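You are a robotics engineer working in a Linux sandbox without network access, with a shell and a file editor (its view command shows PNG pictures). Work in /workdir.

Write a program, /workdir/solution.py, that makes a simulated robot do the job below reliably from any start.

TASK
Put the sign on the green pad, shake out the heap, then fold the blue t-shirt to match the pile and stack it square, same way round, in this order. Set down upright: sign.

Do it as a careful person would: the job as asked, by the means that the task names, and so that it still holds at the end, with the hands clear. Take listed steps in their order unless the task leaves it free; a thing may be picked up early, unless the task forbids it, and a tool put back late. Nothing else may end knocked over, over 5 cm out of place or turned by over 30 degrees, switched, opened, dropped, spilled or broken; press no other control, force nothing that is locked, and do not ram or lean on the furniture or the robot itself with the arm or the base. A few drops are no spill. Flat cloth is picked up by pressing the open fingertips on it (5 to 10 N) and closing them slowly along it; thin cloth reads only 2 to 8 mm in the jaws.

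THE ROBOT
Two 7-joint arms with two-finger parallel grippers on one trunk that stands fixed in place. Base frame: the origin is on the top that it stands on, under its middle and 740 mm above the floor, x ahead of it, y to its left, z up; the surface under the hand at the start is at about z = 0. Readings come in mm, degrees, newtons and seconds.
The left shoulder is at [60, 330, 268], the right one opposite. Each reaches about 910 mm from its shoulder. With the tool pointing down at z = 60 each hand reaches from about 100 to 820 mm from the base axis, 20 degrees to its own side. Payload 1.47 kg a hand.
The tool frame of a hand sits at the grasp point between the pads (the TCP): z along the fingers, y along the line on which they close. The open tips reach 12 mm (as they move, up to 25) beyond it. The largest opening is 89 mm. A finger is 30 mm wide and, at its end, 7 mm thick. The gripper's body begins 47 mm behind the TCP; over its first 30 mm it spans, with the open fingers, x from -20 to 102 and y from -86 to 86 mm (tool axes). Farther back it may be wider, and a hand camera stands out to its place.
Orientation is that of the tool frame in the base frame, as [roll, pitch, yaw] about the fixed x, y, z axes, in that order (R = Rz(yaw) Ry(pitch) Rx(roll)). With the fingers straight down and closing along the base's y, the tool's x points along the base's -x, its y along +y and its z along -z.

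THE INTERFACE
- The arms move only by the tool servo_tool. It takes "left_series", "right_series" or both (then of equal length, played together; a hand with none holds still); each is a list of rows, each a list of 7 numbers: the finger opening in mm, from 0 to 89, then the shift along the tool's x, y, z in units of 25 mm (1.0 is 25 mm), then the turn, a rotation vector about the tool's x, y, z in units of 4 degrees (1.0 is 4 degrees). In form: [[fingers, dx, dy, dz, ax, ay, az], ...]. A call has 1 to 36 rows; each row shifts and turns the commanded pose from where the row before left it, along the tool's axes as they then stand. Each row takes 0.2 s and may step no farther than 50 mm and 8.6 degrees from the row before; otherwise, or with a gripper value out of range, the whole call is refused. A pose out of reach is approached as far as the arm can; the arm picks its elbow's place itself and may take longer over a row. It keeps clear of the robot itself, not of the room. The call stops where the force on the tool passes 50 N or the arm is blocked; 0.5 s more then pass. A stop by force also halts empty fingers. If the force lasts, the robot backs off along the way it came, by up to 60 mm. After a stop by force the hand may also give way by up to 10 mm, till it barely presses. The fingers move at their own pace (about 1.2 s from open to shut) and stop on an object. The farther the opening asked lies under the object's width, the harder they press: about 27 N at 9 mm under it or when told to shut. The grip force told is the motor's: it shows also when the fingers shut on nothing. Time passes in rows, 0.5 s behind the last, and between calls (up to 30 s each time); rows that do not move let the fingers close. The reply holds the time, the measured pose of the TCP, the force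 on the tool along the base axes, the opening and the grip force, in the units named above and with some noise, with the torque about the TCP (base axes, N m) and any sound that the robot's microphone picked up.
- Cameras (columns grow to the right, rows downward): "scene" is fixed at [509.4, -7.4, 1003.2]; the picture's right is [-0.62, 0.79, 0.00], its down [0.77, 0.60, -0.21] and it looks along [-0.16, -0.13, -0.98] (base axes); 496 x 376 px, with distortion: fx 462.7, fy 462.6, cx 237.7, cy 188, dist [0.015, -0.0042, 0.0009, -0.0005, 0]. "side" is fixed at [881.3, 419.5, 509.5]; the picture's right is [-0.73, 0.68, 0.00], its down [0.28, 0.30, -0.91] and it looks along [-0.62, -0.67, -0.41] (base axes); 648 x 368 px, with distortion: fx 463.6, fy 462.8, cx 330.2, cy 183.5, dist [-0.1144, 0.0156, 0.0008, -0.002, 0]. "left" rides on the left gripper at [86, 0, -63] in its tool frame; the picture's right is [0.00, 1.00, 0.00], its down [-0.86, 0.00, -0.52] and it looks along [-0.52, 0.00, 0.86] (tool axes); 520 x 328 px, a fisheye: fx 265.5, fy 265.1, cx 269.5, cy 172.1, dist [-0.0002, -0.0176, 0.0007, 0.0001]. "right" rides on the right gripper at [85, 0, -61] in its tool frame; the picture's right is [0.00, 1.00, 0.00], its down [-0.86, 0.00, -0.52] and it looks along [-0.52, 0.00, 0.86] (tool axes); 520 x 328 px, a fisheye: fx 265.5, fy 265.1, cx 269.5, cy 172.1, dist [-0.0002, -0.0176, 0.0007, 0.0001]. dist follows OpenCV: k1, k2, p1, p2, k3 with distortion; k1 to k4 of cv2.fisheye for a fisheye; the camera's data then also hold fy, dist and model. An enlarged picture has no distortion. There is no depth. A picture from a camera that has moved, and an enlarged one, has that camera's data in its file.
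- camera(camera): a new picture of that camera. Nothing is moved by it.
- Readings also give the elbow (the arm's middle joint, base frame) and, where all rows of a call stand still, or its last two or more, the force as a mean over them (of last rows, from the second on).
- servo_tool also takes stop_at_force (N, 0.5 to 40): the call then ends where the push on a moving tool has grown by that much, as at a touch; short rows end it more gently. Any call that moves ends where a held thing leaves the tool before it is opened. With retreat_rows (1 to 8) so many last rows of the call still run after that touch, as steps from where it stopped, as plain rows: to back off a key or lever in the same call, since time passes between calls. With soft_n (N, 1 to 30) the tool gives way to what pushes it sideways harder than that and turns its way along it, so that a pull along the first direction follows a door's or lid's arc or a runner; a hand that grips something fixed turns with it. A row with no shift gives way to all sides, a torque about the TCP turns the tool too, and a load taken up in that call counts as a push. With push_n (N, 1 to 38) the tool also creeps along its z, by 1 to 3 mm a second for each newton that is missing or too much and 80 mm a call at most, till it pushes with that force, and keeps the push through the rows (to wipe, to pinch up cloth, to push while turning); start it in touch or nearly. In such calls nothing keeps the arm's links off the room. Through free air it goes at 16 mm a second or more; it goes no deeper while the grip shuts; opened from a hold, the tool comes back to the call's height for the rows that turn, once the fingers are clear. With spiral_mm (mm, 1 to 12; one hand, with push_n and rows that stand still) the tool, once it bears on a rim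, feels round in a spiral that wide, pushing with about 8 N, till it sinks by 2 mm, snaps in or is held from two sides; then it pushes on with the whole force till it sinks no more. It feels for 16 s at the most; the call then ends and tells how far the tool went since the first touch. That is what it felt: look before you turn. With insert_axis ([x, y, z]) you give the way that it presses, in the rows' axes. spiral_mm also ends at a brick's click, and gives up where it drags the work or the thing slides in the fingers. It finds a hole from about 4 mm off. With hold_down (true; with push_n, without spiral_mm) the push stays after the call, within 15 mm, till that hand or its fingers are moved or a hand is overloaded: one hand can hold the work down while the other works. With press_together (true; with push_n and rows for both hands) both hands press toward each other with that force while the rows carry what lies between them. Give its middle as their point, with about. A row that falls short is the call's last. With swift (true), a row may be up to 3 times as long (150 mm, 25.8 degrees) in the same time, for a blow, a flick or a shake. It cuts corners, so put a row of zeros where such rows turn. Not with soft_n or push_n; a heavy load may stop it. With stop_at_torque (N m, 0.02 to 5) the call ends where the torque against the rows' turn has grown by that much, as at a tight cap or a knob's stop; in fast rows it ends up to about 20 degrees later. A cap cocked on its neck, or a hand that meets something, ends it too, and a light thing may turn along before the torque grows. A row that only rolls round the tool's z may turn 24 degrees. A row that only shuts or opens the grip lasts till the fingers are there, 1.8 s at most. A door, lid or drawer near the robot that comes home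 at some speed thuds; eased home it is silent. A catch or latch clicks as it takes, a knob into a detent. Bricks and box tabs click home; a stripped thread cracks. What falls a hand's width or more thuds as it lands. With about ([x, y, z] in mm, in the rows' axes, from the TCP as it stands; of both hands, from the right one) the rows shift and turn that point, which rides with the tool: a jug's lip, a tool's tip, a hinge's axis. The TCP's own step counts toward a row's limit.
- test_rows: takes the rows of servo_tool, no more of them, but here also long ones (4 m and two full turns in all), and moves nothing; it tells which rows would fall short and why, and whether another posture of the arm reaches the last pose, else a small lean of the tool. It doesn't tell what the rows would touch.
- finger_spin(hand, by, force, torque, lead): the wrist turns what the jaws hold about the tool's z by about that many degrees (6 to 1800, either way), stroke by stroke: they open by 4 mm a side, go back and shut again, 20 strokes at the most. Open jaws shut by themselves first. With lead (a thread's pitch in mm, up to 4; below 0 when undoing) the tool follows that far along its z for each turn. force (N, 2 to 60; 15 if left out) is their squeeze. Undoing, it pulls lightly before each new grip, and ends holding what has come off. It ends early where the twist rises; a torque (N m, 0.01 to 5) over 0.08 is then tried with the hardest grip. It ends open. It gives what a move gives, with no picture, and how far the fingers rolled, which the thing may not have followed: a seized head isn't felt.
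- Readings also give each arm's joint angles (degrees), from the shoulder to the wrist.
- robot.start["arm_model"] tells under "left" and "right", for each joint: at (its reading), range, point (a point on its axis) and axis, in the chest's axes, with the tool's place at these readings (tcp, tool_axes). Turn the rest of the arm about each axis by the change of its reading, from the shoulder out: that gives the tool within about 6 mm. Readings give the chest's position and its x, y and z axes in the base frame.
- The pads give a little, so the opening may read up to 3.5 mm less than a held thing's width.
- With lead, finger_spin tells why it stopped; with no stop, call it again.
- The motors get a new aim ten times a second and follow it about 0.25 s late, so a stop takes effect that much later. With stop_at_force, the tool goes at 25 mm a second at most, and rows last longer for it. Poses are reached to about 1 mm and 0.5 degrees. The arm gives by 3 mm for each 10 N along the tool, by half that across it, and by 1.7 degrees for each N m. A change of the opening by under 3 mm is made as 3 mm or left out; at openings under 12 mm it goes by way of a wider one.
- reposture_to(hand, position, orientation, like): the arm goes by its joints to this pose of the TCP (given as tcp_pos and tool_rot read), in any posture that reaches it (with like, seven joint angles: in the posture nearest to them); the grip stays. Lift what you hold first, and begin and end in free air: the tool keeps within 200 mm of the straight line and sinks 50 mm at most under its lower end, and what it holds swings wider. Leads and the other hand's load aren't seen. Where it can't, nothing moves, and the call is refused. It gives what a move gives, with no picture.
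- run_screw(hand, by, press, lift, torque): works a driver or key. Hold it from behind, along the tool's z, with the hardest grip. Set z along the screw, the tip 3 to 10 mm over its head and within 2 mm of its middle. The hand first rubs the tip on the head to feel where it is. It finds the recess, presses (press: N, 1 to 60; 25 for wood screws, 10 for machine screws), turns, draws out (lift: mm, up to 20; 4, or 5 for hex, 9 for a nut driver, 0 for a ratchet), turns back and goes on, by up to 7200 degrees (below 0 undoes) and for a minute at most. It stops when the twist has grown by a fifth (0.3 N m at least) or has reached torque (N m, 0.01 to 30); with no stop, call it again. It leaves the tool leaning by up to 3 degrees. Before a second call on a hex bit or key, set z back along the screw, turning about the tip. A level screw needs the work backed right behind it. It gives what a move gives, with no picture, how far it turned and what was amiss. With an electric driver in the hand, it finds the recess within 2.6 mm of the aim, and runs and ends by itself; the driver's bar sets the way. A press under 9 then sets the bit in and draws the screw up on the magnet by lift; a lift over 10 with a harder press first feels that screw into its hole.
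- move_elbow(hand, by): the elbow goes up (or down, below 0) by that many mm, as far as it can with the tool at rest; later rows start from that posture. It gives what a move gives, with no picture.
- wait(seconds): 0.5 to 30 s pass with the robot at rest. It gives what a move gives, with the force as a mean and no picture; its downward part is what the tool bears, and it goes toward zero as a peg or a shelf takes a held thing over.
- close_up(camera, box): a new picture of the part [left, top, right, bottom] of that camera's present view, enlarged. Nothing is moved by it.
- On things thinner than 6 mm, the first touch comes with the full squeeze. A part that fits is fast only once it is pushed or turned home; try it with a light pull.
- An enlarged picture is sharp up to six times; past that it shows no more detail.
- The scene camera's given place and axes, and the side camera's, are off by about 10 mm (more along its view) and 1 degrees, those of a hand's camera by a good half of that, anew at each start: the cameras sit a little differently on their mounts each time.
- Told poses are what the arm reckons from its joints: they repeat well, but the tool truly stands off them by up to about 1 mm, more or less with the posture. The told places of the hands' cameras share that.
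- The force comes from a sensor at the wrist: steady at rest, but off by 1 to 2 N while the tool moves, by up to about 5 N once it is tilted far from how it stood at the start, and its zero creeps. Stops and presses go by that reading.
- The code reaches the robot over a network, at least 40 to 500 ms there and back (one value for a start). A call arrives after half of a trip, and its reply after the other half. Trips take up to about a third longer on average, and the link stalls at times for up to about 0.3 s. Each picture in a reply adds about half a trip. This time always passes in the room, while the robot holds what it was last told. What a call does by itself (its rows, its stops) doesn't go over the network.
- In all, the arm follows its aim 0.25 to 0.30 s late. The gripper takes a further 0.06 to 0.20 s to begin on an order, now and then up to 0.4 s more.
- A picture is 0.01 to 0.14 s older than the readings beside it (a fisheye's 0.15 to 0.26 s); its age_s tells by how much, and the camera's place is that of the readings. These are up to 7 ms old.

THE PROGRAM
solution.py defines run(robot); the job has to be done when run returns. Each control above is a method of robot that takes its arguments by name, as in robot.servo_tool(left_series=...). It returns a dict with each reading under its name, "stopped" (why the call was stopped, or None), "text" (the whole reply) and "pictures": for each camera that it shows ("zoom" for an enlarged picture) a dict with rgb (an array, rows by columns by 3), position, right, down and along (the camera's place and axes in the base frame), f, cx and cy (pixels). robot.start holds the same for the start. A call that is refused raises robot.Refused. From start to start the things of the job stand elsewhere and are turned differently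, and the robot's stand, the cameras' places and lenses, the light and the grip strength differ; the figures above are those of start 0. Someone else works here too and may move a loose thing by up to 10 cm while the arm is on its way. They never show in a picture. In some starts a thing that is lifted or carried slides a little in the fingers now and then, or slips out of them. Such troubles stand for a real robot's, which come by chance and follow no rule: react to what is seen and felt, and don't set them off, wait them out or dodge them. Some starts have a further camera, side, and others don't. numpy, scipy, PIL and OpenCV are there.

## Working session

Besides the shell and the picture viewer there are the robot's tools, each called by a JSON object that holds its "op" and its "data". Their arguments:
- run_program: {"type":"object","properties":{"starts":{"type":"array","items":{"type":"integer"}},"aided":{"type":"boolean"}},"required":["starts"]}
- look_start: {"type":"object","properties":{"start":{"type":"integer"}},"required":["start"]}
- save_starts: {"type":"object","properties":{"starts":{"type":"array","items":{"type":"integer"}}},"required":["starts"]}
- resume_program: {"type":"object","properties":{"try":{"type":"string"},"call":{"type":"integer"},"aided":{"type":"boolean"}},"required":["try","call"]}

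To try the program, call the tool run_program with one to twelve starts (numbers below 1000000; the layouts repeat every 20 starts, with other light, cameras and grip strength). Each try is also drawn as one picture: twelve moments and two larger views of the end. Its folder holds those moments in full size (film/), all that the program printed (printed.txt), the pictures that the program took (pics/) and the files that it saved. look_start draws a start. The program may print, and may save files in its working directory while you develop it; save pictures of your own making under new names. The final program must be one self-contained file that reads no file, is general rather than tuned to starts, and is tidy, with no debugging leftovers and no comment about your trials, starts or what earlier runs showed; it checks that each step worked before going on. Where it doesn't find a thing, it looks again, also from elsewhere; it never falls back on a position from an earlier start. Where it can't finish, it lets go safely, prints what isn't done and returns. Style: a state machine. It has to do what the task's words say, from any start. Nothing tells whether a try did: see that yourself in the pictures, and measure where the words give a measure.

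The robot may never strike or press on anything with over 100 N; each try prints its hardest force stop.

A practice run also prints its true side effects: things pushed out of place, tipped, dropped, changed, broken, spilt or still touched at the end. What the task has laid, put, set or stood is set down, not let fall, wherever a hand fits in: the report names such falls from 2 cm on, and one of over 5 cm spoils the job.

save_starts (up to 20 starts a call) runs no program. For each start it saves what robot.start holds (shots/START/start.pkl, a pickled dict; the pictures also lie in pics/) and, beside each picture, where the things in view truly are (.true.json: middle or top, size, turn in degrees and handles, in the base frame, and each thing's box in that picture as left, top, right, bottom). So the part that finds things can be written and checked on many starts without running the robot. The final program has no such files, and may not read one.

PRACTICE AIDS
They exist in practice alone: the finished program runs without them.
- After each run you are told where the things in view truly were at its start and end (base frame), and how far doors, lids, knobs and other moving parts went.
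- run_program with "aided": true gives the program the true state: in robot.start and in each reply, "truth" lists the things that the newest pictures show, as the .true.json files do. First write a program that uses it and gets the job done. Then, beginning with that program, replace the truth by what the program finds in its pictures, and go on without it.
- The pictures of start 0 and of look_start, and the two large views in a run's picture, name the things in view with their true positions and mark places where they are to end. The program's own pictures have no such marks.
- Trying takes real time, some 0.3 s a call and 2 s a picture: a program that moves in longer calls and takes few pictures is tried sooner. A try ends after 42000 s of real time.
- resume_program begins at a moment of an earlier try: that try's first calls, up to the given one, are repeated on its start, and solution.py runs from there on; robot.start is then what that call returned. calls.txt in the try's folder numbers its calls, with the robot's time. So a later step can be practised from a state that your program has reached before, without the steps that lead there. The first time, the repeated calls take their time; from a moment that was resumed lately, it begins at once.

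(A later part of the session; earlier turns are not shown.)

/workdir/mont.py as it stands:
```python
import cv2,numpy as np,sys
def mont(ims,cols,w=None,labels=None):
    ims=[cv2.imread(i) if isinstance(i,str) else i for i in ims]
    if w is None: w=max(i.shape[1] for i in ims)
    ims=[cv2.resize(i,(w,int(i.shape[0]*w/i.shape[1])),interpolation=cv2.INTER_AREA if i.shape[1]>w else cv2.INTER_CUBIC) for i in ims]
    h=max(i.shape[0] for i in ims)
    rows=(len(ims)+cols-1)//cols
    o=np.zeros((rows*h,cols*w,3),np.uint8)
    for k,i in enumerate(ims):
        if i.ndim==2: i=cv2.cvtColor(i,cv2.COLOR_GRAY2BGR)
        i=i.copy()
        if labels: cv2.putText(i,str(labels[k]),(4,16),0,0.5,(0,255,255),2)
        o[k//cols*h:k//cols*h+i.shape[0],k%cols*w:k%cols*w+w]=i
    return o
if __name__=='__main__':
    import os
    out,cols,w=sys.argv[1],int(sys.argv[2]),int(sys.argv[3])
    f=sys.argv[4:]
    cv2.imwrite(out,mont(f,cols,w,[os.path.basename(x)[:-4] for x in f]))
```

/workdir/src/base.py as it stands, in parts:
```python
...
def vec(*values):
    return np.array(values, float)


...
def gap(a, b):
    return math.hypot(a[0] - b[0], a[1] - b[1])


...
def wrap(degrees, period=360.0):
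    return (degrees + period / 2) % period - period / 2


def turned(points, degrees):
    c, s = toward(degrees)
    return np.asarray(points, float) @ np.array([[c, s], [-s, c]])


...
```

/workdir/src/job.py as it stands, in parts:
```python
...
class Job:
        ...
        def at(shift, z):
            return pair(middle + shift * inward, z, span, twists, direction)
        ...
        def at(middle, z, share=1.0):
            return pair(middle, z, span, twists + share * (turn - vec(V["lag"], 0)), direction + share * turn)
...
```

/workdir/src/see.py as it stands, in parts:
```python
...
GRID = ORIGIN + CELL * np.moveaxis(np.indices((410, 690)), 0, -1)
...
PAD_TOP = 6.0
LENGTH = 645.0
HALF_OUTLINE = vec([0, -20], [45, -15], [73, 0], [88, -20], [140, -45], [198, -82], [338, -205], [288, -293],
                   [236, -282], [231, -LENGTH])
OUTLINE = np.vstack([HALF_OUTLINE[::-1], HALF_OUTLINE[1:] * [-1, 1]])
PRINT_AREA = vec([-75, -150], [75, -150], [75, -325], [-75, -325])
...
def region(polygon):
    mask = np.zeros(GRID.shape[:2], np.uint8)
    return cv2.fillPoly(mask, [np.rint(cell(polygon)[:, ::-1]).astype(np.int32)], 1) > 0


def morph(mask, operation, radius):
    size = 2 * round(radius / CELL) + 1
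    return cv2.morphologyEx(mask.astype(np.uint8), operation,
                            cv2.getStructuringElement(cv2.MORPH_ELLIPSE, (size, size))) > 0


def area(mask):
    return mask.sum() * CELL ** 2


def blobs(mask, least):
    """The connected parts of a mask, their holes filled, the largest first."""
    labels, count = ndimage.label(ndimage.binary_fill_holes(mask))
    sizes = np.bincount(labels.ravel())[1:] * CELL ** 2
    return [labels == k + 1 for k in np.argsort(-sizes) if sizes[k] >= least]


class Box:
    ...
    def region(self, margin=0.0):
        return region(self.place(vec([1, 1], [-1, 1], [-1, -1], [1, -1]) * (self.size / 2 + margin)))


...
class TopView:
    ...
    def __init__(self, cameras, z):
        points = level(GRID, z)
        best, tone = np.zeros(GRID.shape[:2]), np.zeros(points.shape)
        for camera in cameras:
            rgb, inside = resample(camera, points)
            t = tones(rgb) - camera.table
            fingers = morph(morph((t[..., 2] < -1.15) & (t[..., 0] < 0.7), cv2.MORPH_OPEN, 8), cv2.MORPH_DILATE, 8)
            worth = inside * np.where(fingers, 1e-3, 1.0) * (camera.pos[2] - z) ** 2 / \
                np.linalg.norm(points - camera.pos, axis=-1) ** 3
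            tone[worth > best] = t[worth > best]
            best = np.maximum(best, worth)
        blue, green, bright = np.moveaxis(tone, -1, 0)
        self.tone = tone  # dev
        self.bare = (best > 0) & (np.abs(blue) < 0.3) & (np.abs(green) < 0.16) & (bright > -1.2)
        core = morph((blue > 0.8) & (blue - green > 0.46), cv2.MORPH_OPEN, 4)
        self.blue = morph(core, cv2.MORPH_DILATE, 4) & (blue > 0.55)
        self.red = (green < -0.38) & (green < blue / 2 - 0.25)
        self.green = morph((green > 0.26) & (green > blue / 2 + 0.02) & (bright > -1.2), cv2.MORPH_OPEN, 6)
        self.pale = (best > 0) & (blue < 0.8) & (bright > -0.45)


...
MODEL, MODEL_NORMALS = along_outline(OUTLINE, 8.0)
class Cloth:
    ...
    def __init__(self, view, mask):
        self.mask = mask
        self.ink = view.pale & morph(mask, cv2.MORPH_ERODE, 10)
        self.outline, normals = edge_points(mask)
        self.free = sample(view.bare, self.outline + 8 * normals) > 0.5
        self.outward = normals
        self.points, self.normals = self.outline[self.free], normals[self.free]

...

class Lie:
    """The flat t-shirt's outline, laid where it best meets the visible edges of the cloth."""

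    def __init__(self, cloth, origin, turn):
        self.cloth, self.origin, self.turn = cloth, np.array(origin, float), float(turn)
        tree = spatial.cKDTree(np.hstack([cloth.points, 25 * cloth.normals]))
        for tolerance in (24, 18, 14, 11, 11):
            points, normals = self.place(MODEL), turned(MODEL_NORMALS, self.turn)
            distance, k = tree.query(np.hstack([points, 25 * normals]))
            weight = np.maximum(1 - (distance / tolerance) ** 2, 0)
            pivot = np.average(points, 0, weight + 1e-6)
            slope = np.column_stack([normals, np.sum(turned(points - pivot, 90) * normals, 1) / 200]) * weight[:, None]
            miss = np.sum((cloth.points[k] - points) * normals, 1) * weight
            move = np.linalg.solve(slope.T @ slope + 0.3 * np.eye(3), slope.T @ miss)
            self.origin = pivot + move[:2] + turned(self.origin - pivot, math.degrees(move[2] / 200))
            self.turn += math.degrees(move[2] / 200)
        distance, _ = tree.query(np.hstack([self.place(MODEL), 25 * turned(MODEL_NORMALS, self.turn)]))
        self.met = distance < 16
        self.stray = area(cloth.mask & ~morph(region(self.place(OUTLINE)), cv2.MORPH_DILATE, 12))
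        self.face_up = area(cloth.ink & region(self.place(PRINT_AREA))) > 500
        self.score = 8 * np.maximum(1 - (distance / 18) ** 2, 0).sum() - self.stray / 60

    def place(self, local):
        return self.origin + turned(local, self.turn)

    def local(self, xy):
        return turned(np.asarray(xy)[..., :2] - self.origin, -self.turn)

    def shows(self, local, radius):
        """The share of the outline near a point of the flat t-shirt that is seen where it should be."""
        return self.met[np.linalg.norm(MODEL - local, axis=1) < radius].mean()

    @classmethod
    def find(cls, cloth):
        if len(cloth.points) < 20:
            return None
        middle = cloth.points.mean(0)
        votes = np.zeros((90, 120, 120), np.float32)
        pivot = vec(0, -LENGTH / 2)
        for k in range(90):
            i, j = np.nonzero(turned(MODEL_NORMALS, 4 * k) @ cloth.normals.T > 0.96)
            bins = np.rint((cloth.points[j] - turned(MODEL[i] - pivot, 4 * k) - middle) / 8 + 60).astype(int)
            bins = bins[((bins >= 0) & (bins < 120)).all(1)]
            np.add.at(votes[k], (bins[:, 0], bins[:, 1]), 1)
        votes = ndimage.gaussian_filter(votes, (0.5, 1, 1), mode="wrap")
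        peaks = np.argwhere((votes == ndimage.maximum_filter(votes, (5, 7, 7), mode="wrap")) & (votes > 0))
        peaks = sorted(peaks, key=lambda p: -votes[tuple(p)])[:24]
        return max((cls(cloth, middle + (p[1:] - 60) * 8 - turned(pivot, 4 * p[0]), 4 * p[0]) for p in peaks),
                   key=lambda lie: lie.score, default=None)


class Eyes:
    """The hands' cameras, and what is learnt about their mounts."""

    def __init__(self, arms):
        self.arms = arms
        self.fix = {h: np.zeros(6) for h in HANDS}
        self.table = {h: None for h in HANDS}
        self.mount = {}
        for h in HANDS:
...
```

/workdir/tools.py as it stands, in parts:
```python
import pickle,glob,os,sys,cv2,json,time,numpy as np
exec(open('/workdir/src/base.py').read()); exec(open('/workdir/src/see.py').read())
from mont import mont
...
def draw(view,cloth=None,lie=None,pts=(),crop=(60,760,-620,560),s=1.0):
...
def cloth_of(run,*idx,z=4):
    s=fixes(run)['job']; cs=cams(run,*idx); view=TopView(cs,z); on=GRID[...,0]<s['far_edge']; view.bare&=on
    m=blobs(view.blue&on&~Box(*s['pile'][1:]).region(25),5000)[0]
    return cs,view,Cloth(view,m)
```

View /workdir/v/a.jpg

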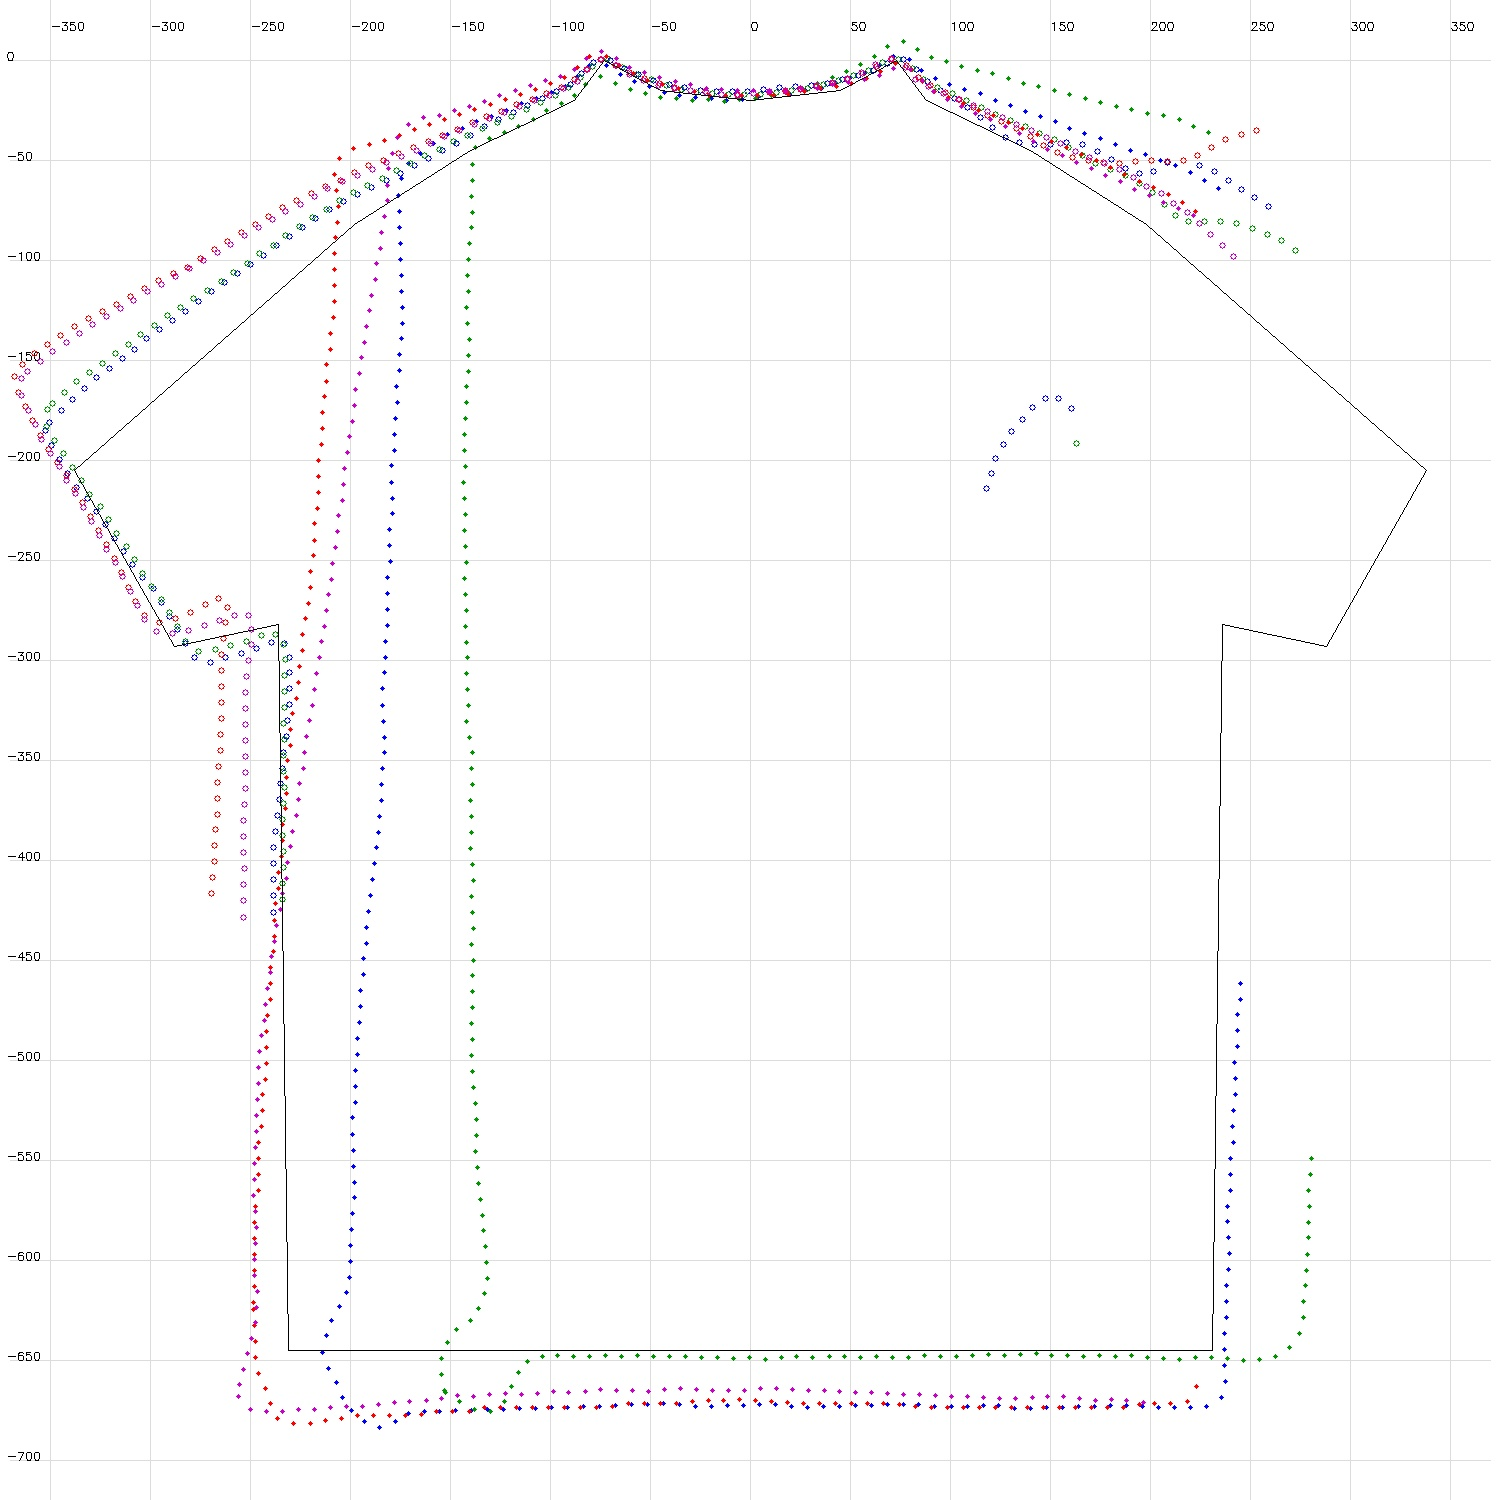

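```bash
cd /workdir; python3 - <<'E'
s=open('src/see.py').read()
s=s.replace('''LENGTH = 645.0
HALF_OUTLINE = vec([0, -20], [45, -15], [73, 0], [88, -20], [140, -45], [198, -82], [338, -205], [288, -293],
                   [236, -282], [231, -LENGTH])''','''LENGTH = 672.0
HALF_OUTLINE = vec([0, -17], [45, -12], [74, 1], [92, -14], [143, -35], [200, -59], [363, -168], [293, -288],
                   [240, -281], [235, -LENGTH])
SHOULDER_LINE, SLEEVE_END, HEM_CORNER = HALF_OUTLINE[2:7], HALF_OUTLINE[6], HALF_OUTLINE[-1]
SPOT = vec(0, -236)''')
s=s.replace('''        self.pale = (best''','''        self.orange = (blue < -0.4) & (green > blue / 2)
        self.pale = (best''')
s=s.replace('''        self.ink = view.pale & morph(mask, cv2.MORPH_ERODE, 10)
''','''        inner = morph(mask, cv2.MORPH_ERODE, 10)
        self.ink = view.pale & inner
        self.spot = next((GRID[spot].mean(0) for spot in blobs(view.orange & inner, 400)), None)
''')
a=s.index('class Lie:'); b=s.index('class Eyes:')
s=s[:a]+'''class Lie:
    """The flat t-shirt's outline, or a part of it, laid where it best meets the visible edges of the cloth."""

    def __init__(self, cloth, origin, turn, part=1.0, spot_weight=3.0):
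        self.cloth, self.origin, self.turn = cloth, np.array(origin, float), float(turn)
        tree = spatial.cKDTree(np.hstack([cloth.points, 25 * cloth.normals]))
        for tolerance in (26, 20, 15, 12, 12):
            points, normals = self.place(MODEL), turned(MODEL_NORMALS, self.turn)
            distance, k = tree.query(np.hstack([points, 25 * normals]))
            goals, weight = cloth.points[k], np.maximum(1 - (distance / tolerance) ** 2, 0) * part
            if cloth.spot is not None:
                points, goals = np.vstack([points] + [self.place(SPOT)] * 2), np.vstack([goals] + [cloth.spot] * 2)
                normals = np.vstack([normals, np.eye(2)])
                weight = np.append(weight, [spot_weight * max(self.spot_match(), 0)] * 2)
            pivot = np.average(points, 0, weight + 1e-6)
            slope = np.column_stack([normals, np.sum(turned(points - pivot, 90) * normals, 1) / 200]) * weight[:, None]
            miss = np.sum((goals - points) * normals, 1) * weight
            move = np.linalg.solve(slope.T @ slope + 0.3 * np.eye(3), slope.T @ miss)
            self.origin = pivot + move[:2] + turned(self.origin - pivot, math.degrees(move[2] / 200))
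            self.turn = wrap(self.turn + math.degrees(move[2] / 200))
        distance, _ = tree.query(np.hstack([self.place(MODEL), 25 * turned(MODEL_NORMALS, self.turn)]))
        self.met = distance < 18
        self.stray = area(cloth.mask & ~morph(region(self.place(OUTLINE)), cv2.MORPH_DILATE, 14))
        self.face_up = area(cloth.ink & region(self.place(PRINT_AREA))) > 500
        self.score = 8 * np.maximum(1 - (distance / 20) ** 2, 0).sum() - self.stray / 60 + 150 * self.spot_match()

    def place(self, local):
        return self.origin + turned(local, self.turn)

    def local(self, xy):
        return turned(np.asarray(xy)[..., :2] - self.origin, -self.turn)

    def spot_match(self):
        return 0.0 if self.cloth.spot is None else max(1 - (gap(self.place(SPOT), self.cloth.spot) / 60) ** 2, -1)

    def shows(self, local, radius):
        """The share of the outline near a point of the flat t-shirt that is seen where it should be."""
        return self.met[np.linalg.norm(MODEL - local, axis=1) < radius].mean()

    def covered(self, half_width, top, bottom):
        """The share of a stripe down the t-shirt's middle in which there is cloth."""
        stripe = vec([-half_width, top], [half_width, top], [half_width, bottom], [-half_width, bottom])
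        return self.cloth.mask[region(self.place(stripe))].mean()

    def at_end(self, end):
        """The fit of the shoulders alone (end 1) or of the lower body alone (end -1), since cloth shears."""
        if end > 0:
            return Lie(self.cloth, self.origin, self.turn, MODEL[:, 1] > -110, 0.5)
        return Lie(self.cloth, self.origin, self.turn, MODEL[:, 1] < -300)

    @classmethod
    def find(cls, cloth, possible=lambda lie: True):
        if len(cloth.points) < 20:
            return None
        middle = cloth.points.mean(0)
        votes = np.zeros((90, 120, 120), np.float32)
        pivot = vec(0, -LENGTH / 2)
        for k in range(90):
            i, j = np.nonzero(turned(MODEL_NORMALS, 4 * k) @ cloth.normals.T > 0.96)
            bins = np.rint((cloth.points[j] - turned(MODEL[i] - pivot, 4 * k) - middle) / 8 + 60).astype(int)
            bins = bins[((bins >= 0) & (bins < 120)).all(1)]
            np.add.at(votes[k], (bins[:, 0], bins[:, 1]), 1)
        votes = ndimage.gaussian_filter(votes, (0.5, 1, 1), mode="wrap")
        peaks = np.argwhere((votes == ndimage.maximum_filter(votes, (5, 7, 7), mode="wrap")) & (votes > 0))
        peaks = sorted(peaks, key=lambda p: -votes[tuple(p)])[:24]
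        seeds = [(middle + (p[1:] - 60) * 8 - turned(pivot, 4 * p[0]), 4 * p[0]) for p in peaks]
        if cloth.spot is not None:
            seeds += [(cloth.spot - turned(SPOT, turn), turn) for turn in range(-12, 61, 6)]
        return max(filter(possible, (cls(cloth, *seed) for seed in seeds)), key=lambda lie: lie.score, default=None)


'''+s[b:]
open('src/see.py','w').write(s)
E
cat > t1.py <<'E'
from tools import *
ims=[];lab=[]
for s,idx in [(0,(54,)),(0,(57,58)),(1,(54,)),(4,(54,)),(2,(54,)),(7,(54,)),(1,(64,65)),(4,(64,65)),(2,(64,65)),(7,(64,65)),(3,(57,58)),(2,(44,)),(0,(35,36)),(2,(35,36))]:
    cs,view,c=cloth_of(f'009_start{s}',*idx); t=time.process_time(); l=Lie.find(c); t=time.process_time()-t
    a,b=l.at_end(1),l.at_end(-1)
    print(s,idx,'t %.1f'%t,l.origin.round(),'turn %.1f score %.0f stray %.0f spot %.2f neck %.2f seam %.2f hem %.2f cov %.3f'%(l.turn,l.score,l.stray,l.spot_match(),l.shows((0,0),130),l.shows((-200,-59),70),l.shows((0,-LENGTH),200),l.covered(130,-45,-620)),'top',l.local(a.place((-143,-35))).round(),round(a.turn,1),'bot',l.local(b.place((-143,-LENGTH))).round(),round(b.turn,1))
    ims.append(draw(view,c,l,[a.place((-143,-35)),a.place((143,-35)),b.place((-143,-LENGTH)),b.place((143,-LENGTH))],crop=(100,720,-330,560))); lab.append(f'{s}:{idx}')
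cv2.imwrite('v/a.jpg',mont(ims[:12],4,445,lab))
E
python3 t1.py
```

```text
0 (54,) t 0.5 [440. 359.] turn 38.9 score 796 stray 2476 spot 0.25 neck 0.94 seam 1.00 hem 0.00 cov 0.561 top [-139.  -34.] 36.8 bot [-105. -642.] 46.9
0 (57, 58) t 0.5 [439. 361.] turn 39.5 score 870 stray 2600 spot 0.29 neck 0.88 seam 1.00 hem 0.00 cov 0.587 top [-141.  -36.] 37.1 bot [-117. -642.] 46.0
1 (54,) t 0.5 [400. 348.] turn 48.6 score 973 stray 0 spot 0.87 neck 1.00 seam 1.00 hem 0.00 cov 0.603 top [-131.  -34.] 47.1 bot [-138. -661.] 51.1
4 (54,) t 0.5 [399. 348.] turn 48.7 score 1153 stray 0 spot 0.99 neck 1.00 seam 1.00 hem 0.00 cov 0.604 top [-145.  -36.] 49.0 bot [-136. -674.] 50.1
2 (54,) t 0.5 [423. 341.] turn 44.2 score 961 stray 1688 spot 0.95 neck 1.00 seam 1.00 hem 0.00 cov 0.584 top [-139.  -38.] 44.5 bot [-167. -656.] 42.1
7 (54,) t 0.5 [407. 337.] turn 43.9 score 1168 stray 0 spot 1.00 neck 1.00 seam 1.00 hem 0.00 cov 0.594 top [-141.  -37.] 44.5 bot [-149. -670.] 43.3
1 (64, 65) t 0.5 [421. 439.] turn -1.7 score 1186 stray 0 spot 1.00 neck 1.00 seam 0.35 hem 1.00 cov 1.000 top [-146.  -39.] 0.5 bot [-144. -672.] -1.8
4 (64, 65) t 0.5 [431. 457.] turn -1.7 score 813 stray 0 spot 1.00 neck 1.00 seam 0.18 hem 0.74 cov 1.000 top [-150.  -53.] 2.8 bot [-149. -665.] -2.4
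2 (64, 65) t 0.5 [416. 442.] turn 0.2 score 1319 stray 0 spot 0.99 neck 1.00 seam 0.47 hem 1.00 cov 1.000 top [-134.  -28.] -1.7 bot [-143. -674.] 0.5
7 (64, 65) t 0.5 [403. 465.] turn 3.2 score 1158 stray 0 spot 0.99 neck 0.97 seam 0.18 hem 1.00 cov 1.000 top [-124.  -27.] -0.3 bot [-140. -673.] 3.5
3 (57, 58) t 0.4 [507. -25.] turn 97.9 score 181 stray 7868 spot 0.00 neck 0.50 seam 0.82 hem 0.00 cov 0.380 top [-139.  -34.] 95.2 bot [-143. -672.] 97.9
2 (44,) t 0.4 [515. 286.] turn -82.9 score 324 stray 7136 spot 0.00 neck 0.79 seam 0.00 hem 0.00 cov 0.305 top [-149.  -36.] -82.0 bot [-143. -672.] -82.9
0 (35, 36) t 0.3 [392. 315.] turn -51.7 score 281 stray 0 spot 0.00 neck 0.00 seam 0.00 hem 0.00 cov 0.007 top [-139.  -43.] -50.9 bot [-143. -672.] -51.7
2 (35, 36) t 0.3 [ 366. -265.] turn 128.5 score 317 stray 0 spot 0.00 neck 0.00 seam 0.00 hem 0.00 cov 0.004 top [-136.  -49.] 129.8 bot [-143. -672.] 128.5
```

View /workdir/v/a.jpg

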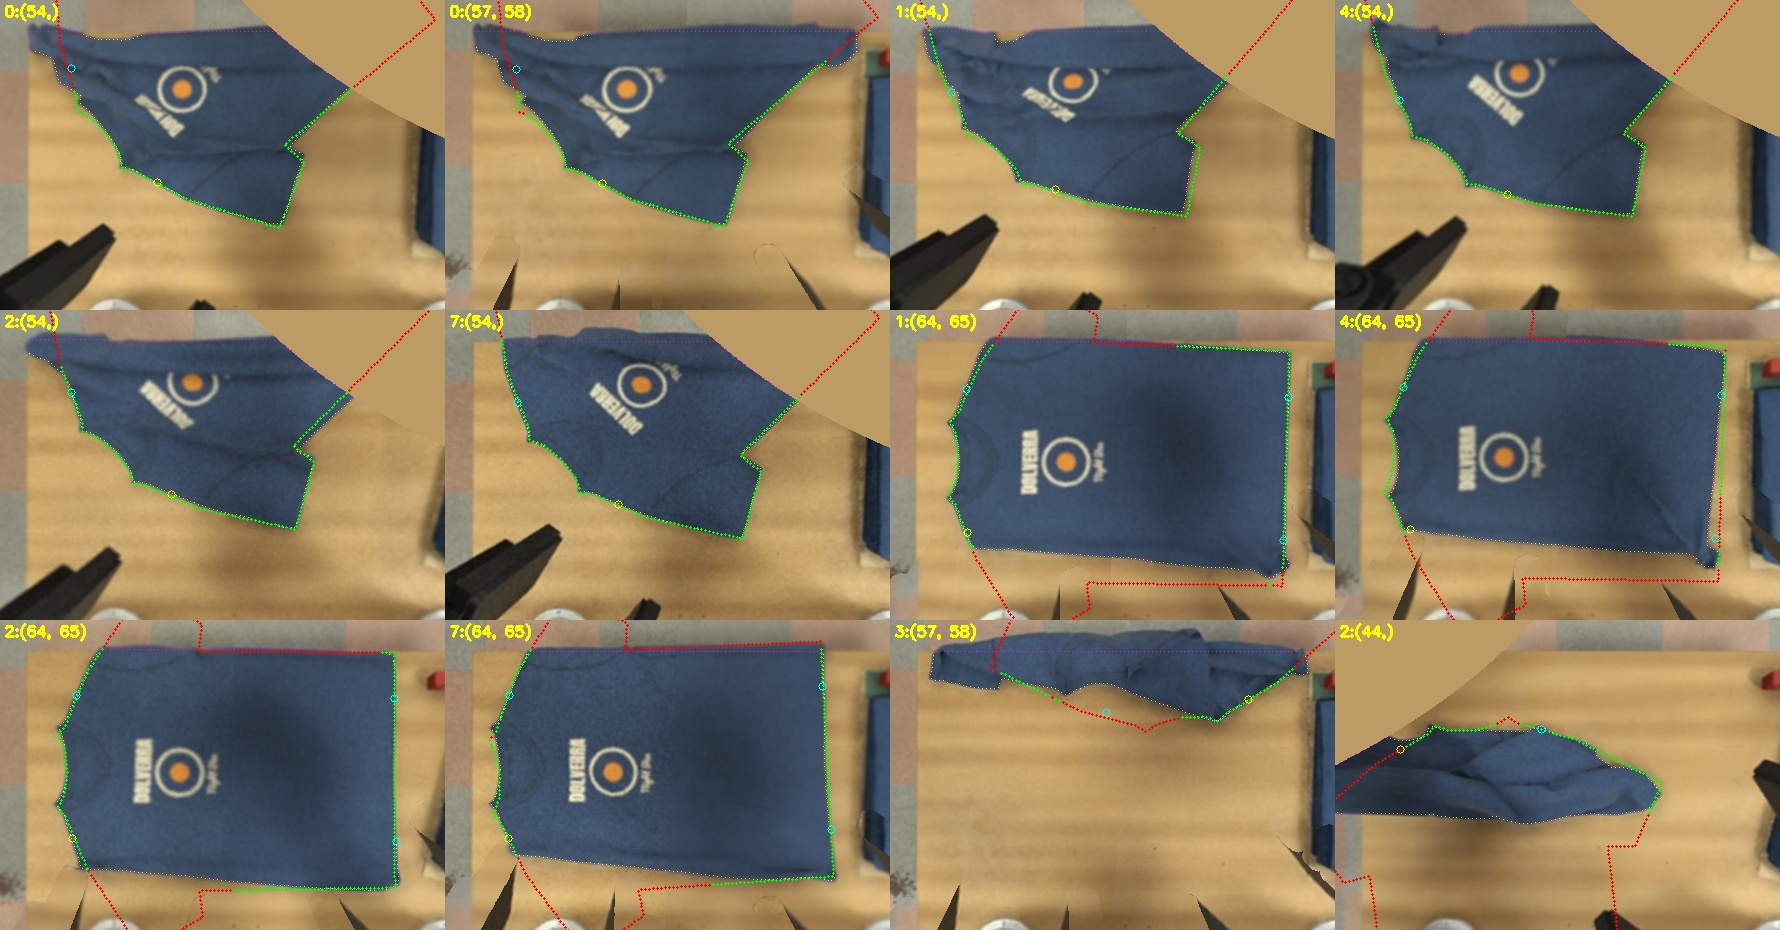

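```bash
cd /workdir && ls && cat mk.sh && cat src/base.py
```

```text
__pycache__
e1.py
e2.py
e3.py
e4.py
e5.py
e6.py
flags
load.txt
mk.sh
mock.py
mont.py
pics
runs
shots
solution.py
src
start0
t1.py
tools.py
v
wall.txt
#!/bin/bash
cd /workdir; rm -f flags/*; cat src/base.py src/see.py src/job.py src/dev.py "$@" > solution.py; python3 -m py_compile solution.py
"""Puts the sign on its pad, shakes out the heaped t-shirt, folds it like the pile and stacks it there."""
import math

import cv2
import numpy as np
from scipy import ndimage, optimize, signal, spatial
from scipy.spatial.transform import Rotation

# The robot. Lengths are in mm and angles in degrees, in the base frame.
HANDS = ("left", "right")
SIDE = {"left": 1.0, "right": -1.0}
OTHER = {"left": "right", "right": "left"}
SHOULDER = {"left": np.array([60.0, 330.0, 268.0]), "right": np.array([60.0, -330.0, 268.0])}
DOWN = np.diag([-1.0, 1.0, -1.0])
OPEN = 89.0
TIP = 25.0
WRIST = (272.0, 76.0)


def vec(*values):
    return np.array(values, float)


def unit(v):
    v = np.asarray(v, float)
    return v / max(np.linalg.norm(v), 1e-9)


def gap(a, b):
    return math.hypot(a[0] - b[0], a[1] - b[1])


def heading(v):
    return math.degrees(math.atan2(v[1], v[0]))


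def toward(degrees):
    return vec(math.cos(math.radians(degrees)), math.sin(math.radians(degrees)))


def wrap(degrees, period=360.0):
    return (degrees + period / 2) % period - period / 2


def turned(points, degrees):
    c, s = toward(degrees)
    return np.asarray(points, float) @ np.array([[c, s], [-s, c]])


def pose(xy, z, twist, lean=(0.0, 0.0)):
    """Place of the shut fingertips, heading of the hand's camera side, and lean of the fingers from plumb."""
    return vec(xy[0], xy[1], z, twist, lean[0], lean[1])


def tool_axes(p):
    swing = Rotation.from_rotvec([p[5], -p[4], 0], degrees=True)
    return (swing * Rotation.from_euler("z", p[3] - 180, degrees=True)).as_matrix() @ DOWN


def radial(hand, xy):
    return heading(np.asarray(xy[:2]) - SHOULDER[hand][:2])


def wrist_reach(hand, xy, z, lean):
    c, s = toward(lean)
    return math.hypot(gap(xy, SHOULDER[hand]) - WRIST[0] * s - WRIST[1] * c,
                      z + WRIST[0] * c - WRIST[1] * s - SHOULDER[hand][2])


def reach(hand, xy, z, twist=None, lean=0.0, limit=615.0):
    """A pose that leans away from the shoulder no more than the arm's length asks for."""
    out = radial(hand, xy)
    leans = np.arange(lean, 121.0, 2.0)
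    lean = leans[np.argmin([max(wrist_reach(hand, xy, z, a), limit) for a in leans])]
    return pose(xy, z, out if twist is None else twist, toward(out) * lean)


def twist_for(hand, xy, closing):
    """The twist that shuts the fingers along a heading, with the camera facing away from the shoulder."""
    out = radial(hand, xy)
    return out + wrap(closing + 90 - out, 180)


class Arms:
    """Turns paths of poses into rows and remembers where each hand was sent."""

    def __init__(self, robot):
        self.robot = robot
        self.last = robot.start
        self.grip = {h: OPEN for h in HANDS}
        self.aim = {}
        for h in HANDS:
            twist = radial(h, robot.start[h + "_tcp_pos"]) + SIDE[h] * robot.start[h + "_joint angles"][6]
            self.aim[h] = self.measured(h, twist)

    def axes(self, hand):
        return Rotation.from_euler("xyz", self.last[hand + "_tool_rot"], degrees=True).as_matrix()

    def measured(self, hand, twist):
        r = self.axes(hand)
        lean = unit(r[:2, 2]) * math.degrees(math.acos(np.clip(-r[2, 2], -1, 1)))
        x = Rotation.from_rotvec([-lean[1], lean[0], 0], degrees=True).apply(r[:, 0])
        tip = np.array(self.last[hand + "_tcp_pos"]) + TIP * r[:, 2]
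        return pose(tip, tip[2], twist + wrap(heading(x) - twist), lean)

    def width(self, hand):
        return self.last[hand + "_gripper_width"]

    def at_height(self, hand, z):
        return reach(hand, self.aim[hand], z, self.aim[hand][3])

    def tracks(self, legs, step):
        """A leg is {hand: pose, "grip": {hand: opening}, "step": mm a row, "rows": least number of rows}."""
        hands = [h for h in HANDS if any(h in leg or h in leg.get("grip", ()) for leg in legs)]
        now = {h: np.append(self.aim[h], self.grip[h]) for h in hands}
        out = {h: [] for h in hands}
        for leg in legs:
            goal = {h: np.append(leg.get(h, now[h][:6]), leg.get("grip", {}).get(h, now[h][6])) for h in hands}
            pace, n = leg.get("step", step), leg.get("rows", 1)
            for h in hands:
                goal[h][2] = max(goal[h][2], 0.0)
                way = [tool_axes(now[h] + (goal[h] - now[h]) * k / 8) for k in range(9)]
                spin = 8 * max(Rotation.from_matrix(r.T @ s).magnitude() for r, s in zip(way, way[1:]))
                n = max(n, math.ceil(np.linalg.norm(goal[h][:3] - now[h][:3]) / pace),
                        math.ceil(math.degrees(spin) / (8.0 if pace <= 45 else min(pace / 4, 23.0))))
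            for h in hands:
                out[h] += [np.append((now[h] + (goal[h] - now[h]) * k / n)[:6], goal[h][6]) for k in range(1, n + 1)]
            now = goal
        return out

    def rows(self, hand, track):
        out, r = [], tool_axes(self.aim[hand])
        p = self.aim[hand][:3] - TIP * r[:, 2]
        for row in track:
            s = tool_axes(row)
            q = row[:3] - TIP * s[:, 2]
            out.append([float(row[6]), *(r.T @ (q - p) / 25).tolist(),
                        *(Rotation.from_matrix(r.T @ s).as_rotvec(degrees=True) / 4).tolist()])
            p, r = q, s
        return out

    def go(self, *legs, step=45.0, **options):
        """Plays the legs and tells whether they ran to their end."""
        if max(leg.get("step", step) for leg in legs) > 45:
            options["swift"] = True
        tracks = self.tracks(legs, step)
        for k in range(0, len(next(iter(tracks.values()))), 36):
            part = {h: t[k:k + 36] for h, t in tracks.items()}
            self.last = self.robot.servo_tool(**{h + "_series": self.rows(h, t) for h, t in part.items()}, **options)
            plain = not self.last["stopped"] and "push_n" not in options and "out of reach" not in self.last["text"]
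            for h, t in part.items():
                real = self.measured(h, t[-1][3])
                miss = np.abs(real - t[-1][:6])
                self.aim[h] = t[-1][:6] if plain and miss[:3].max() < 6 and miss[3:].max() < 2 else real
                self.grip[h] = t[-1][6]
            log(self, "go", list(part))  # dev
            if self.last["stopped"]:
                return False
        return True


class Camera:
    """A picture and its lens; fix is a small turn (degrees) and shift of the camera along its own axes."""

    def __init__(self, picture, fix=np.zeros(6)):
        self.picture = picture
        self.rgb = np.asarray(picture["rgb"])
        axes = np.array([picture["right"], picture["down"], picture["along"]], float)
        self.pos = np.array(picture["position"], float) + fix[3:] @ axes
        self.axes = Rotation.from_rotvec(fix[:3], degrees=True).as_matrix() @ axes
        self.f = vec(picture["f"], picture.get("fy", picture["f"]))
        self.c = vec(picture["cx"], picture["cy"])
        self.dist = np.array(picture.get("dist", np.zeros(5)), float)
        self.fisheye = picture.get("model") == "fisheye"

    def project(self, points):
        q = (np.asarray(points, float) - self.pos) @ self.axes.T
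        k = self.dist
        if self.fisheye:
            r = np.hypot(q[..., 0], q[..., 1]) + 1e-9
            t = np.minimum(np.arctan2(r, q[..., 2]), 1.6)
            s = t * np.polyval([k[3], k[2], k[1], k[0], 1], t * t) / r
            x, y = q[..., 0] * s, q[..., 1] * s
        else:
            u, v = (q[..., i] / np.maximum(q[..., 2], 1e-3) for i in (0, 1))
            r2 = np.minimum(u * u + v * v, 1.6)
            g = np.polyval([k[4], k[1], k[0], 1], r2)
            x = u * g + 2 * k[2] * u * v + k[3] * (r2 + 2 * u * u)
            y = v * g + k[2] * (r2 + 2 * v * v) + 2 * k[3] * u * v
        return np.stack([x, y], -1) * self.f + self.c
```

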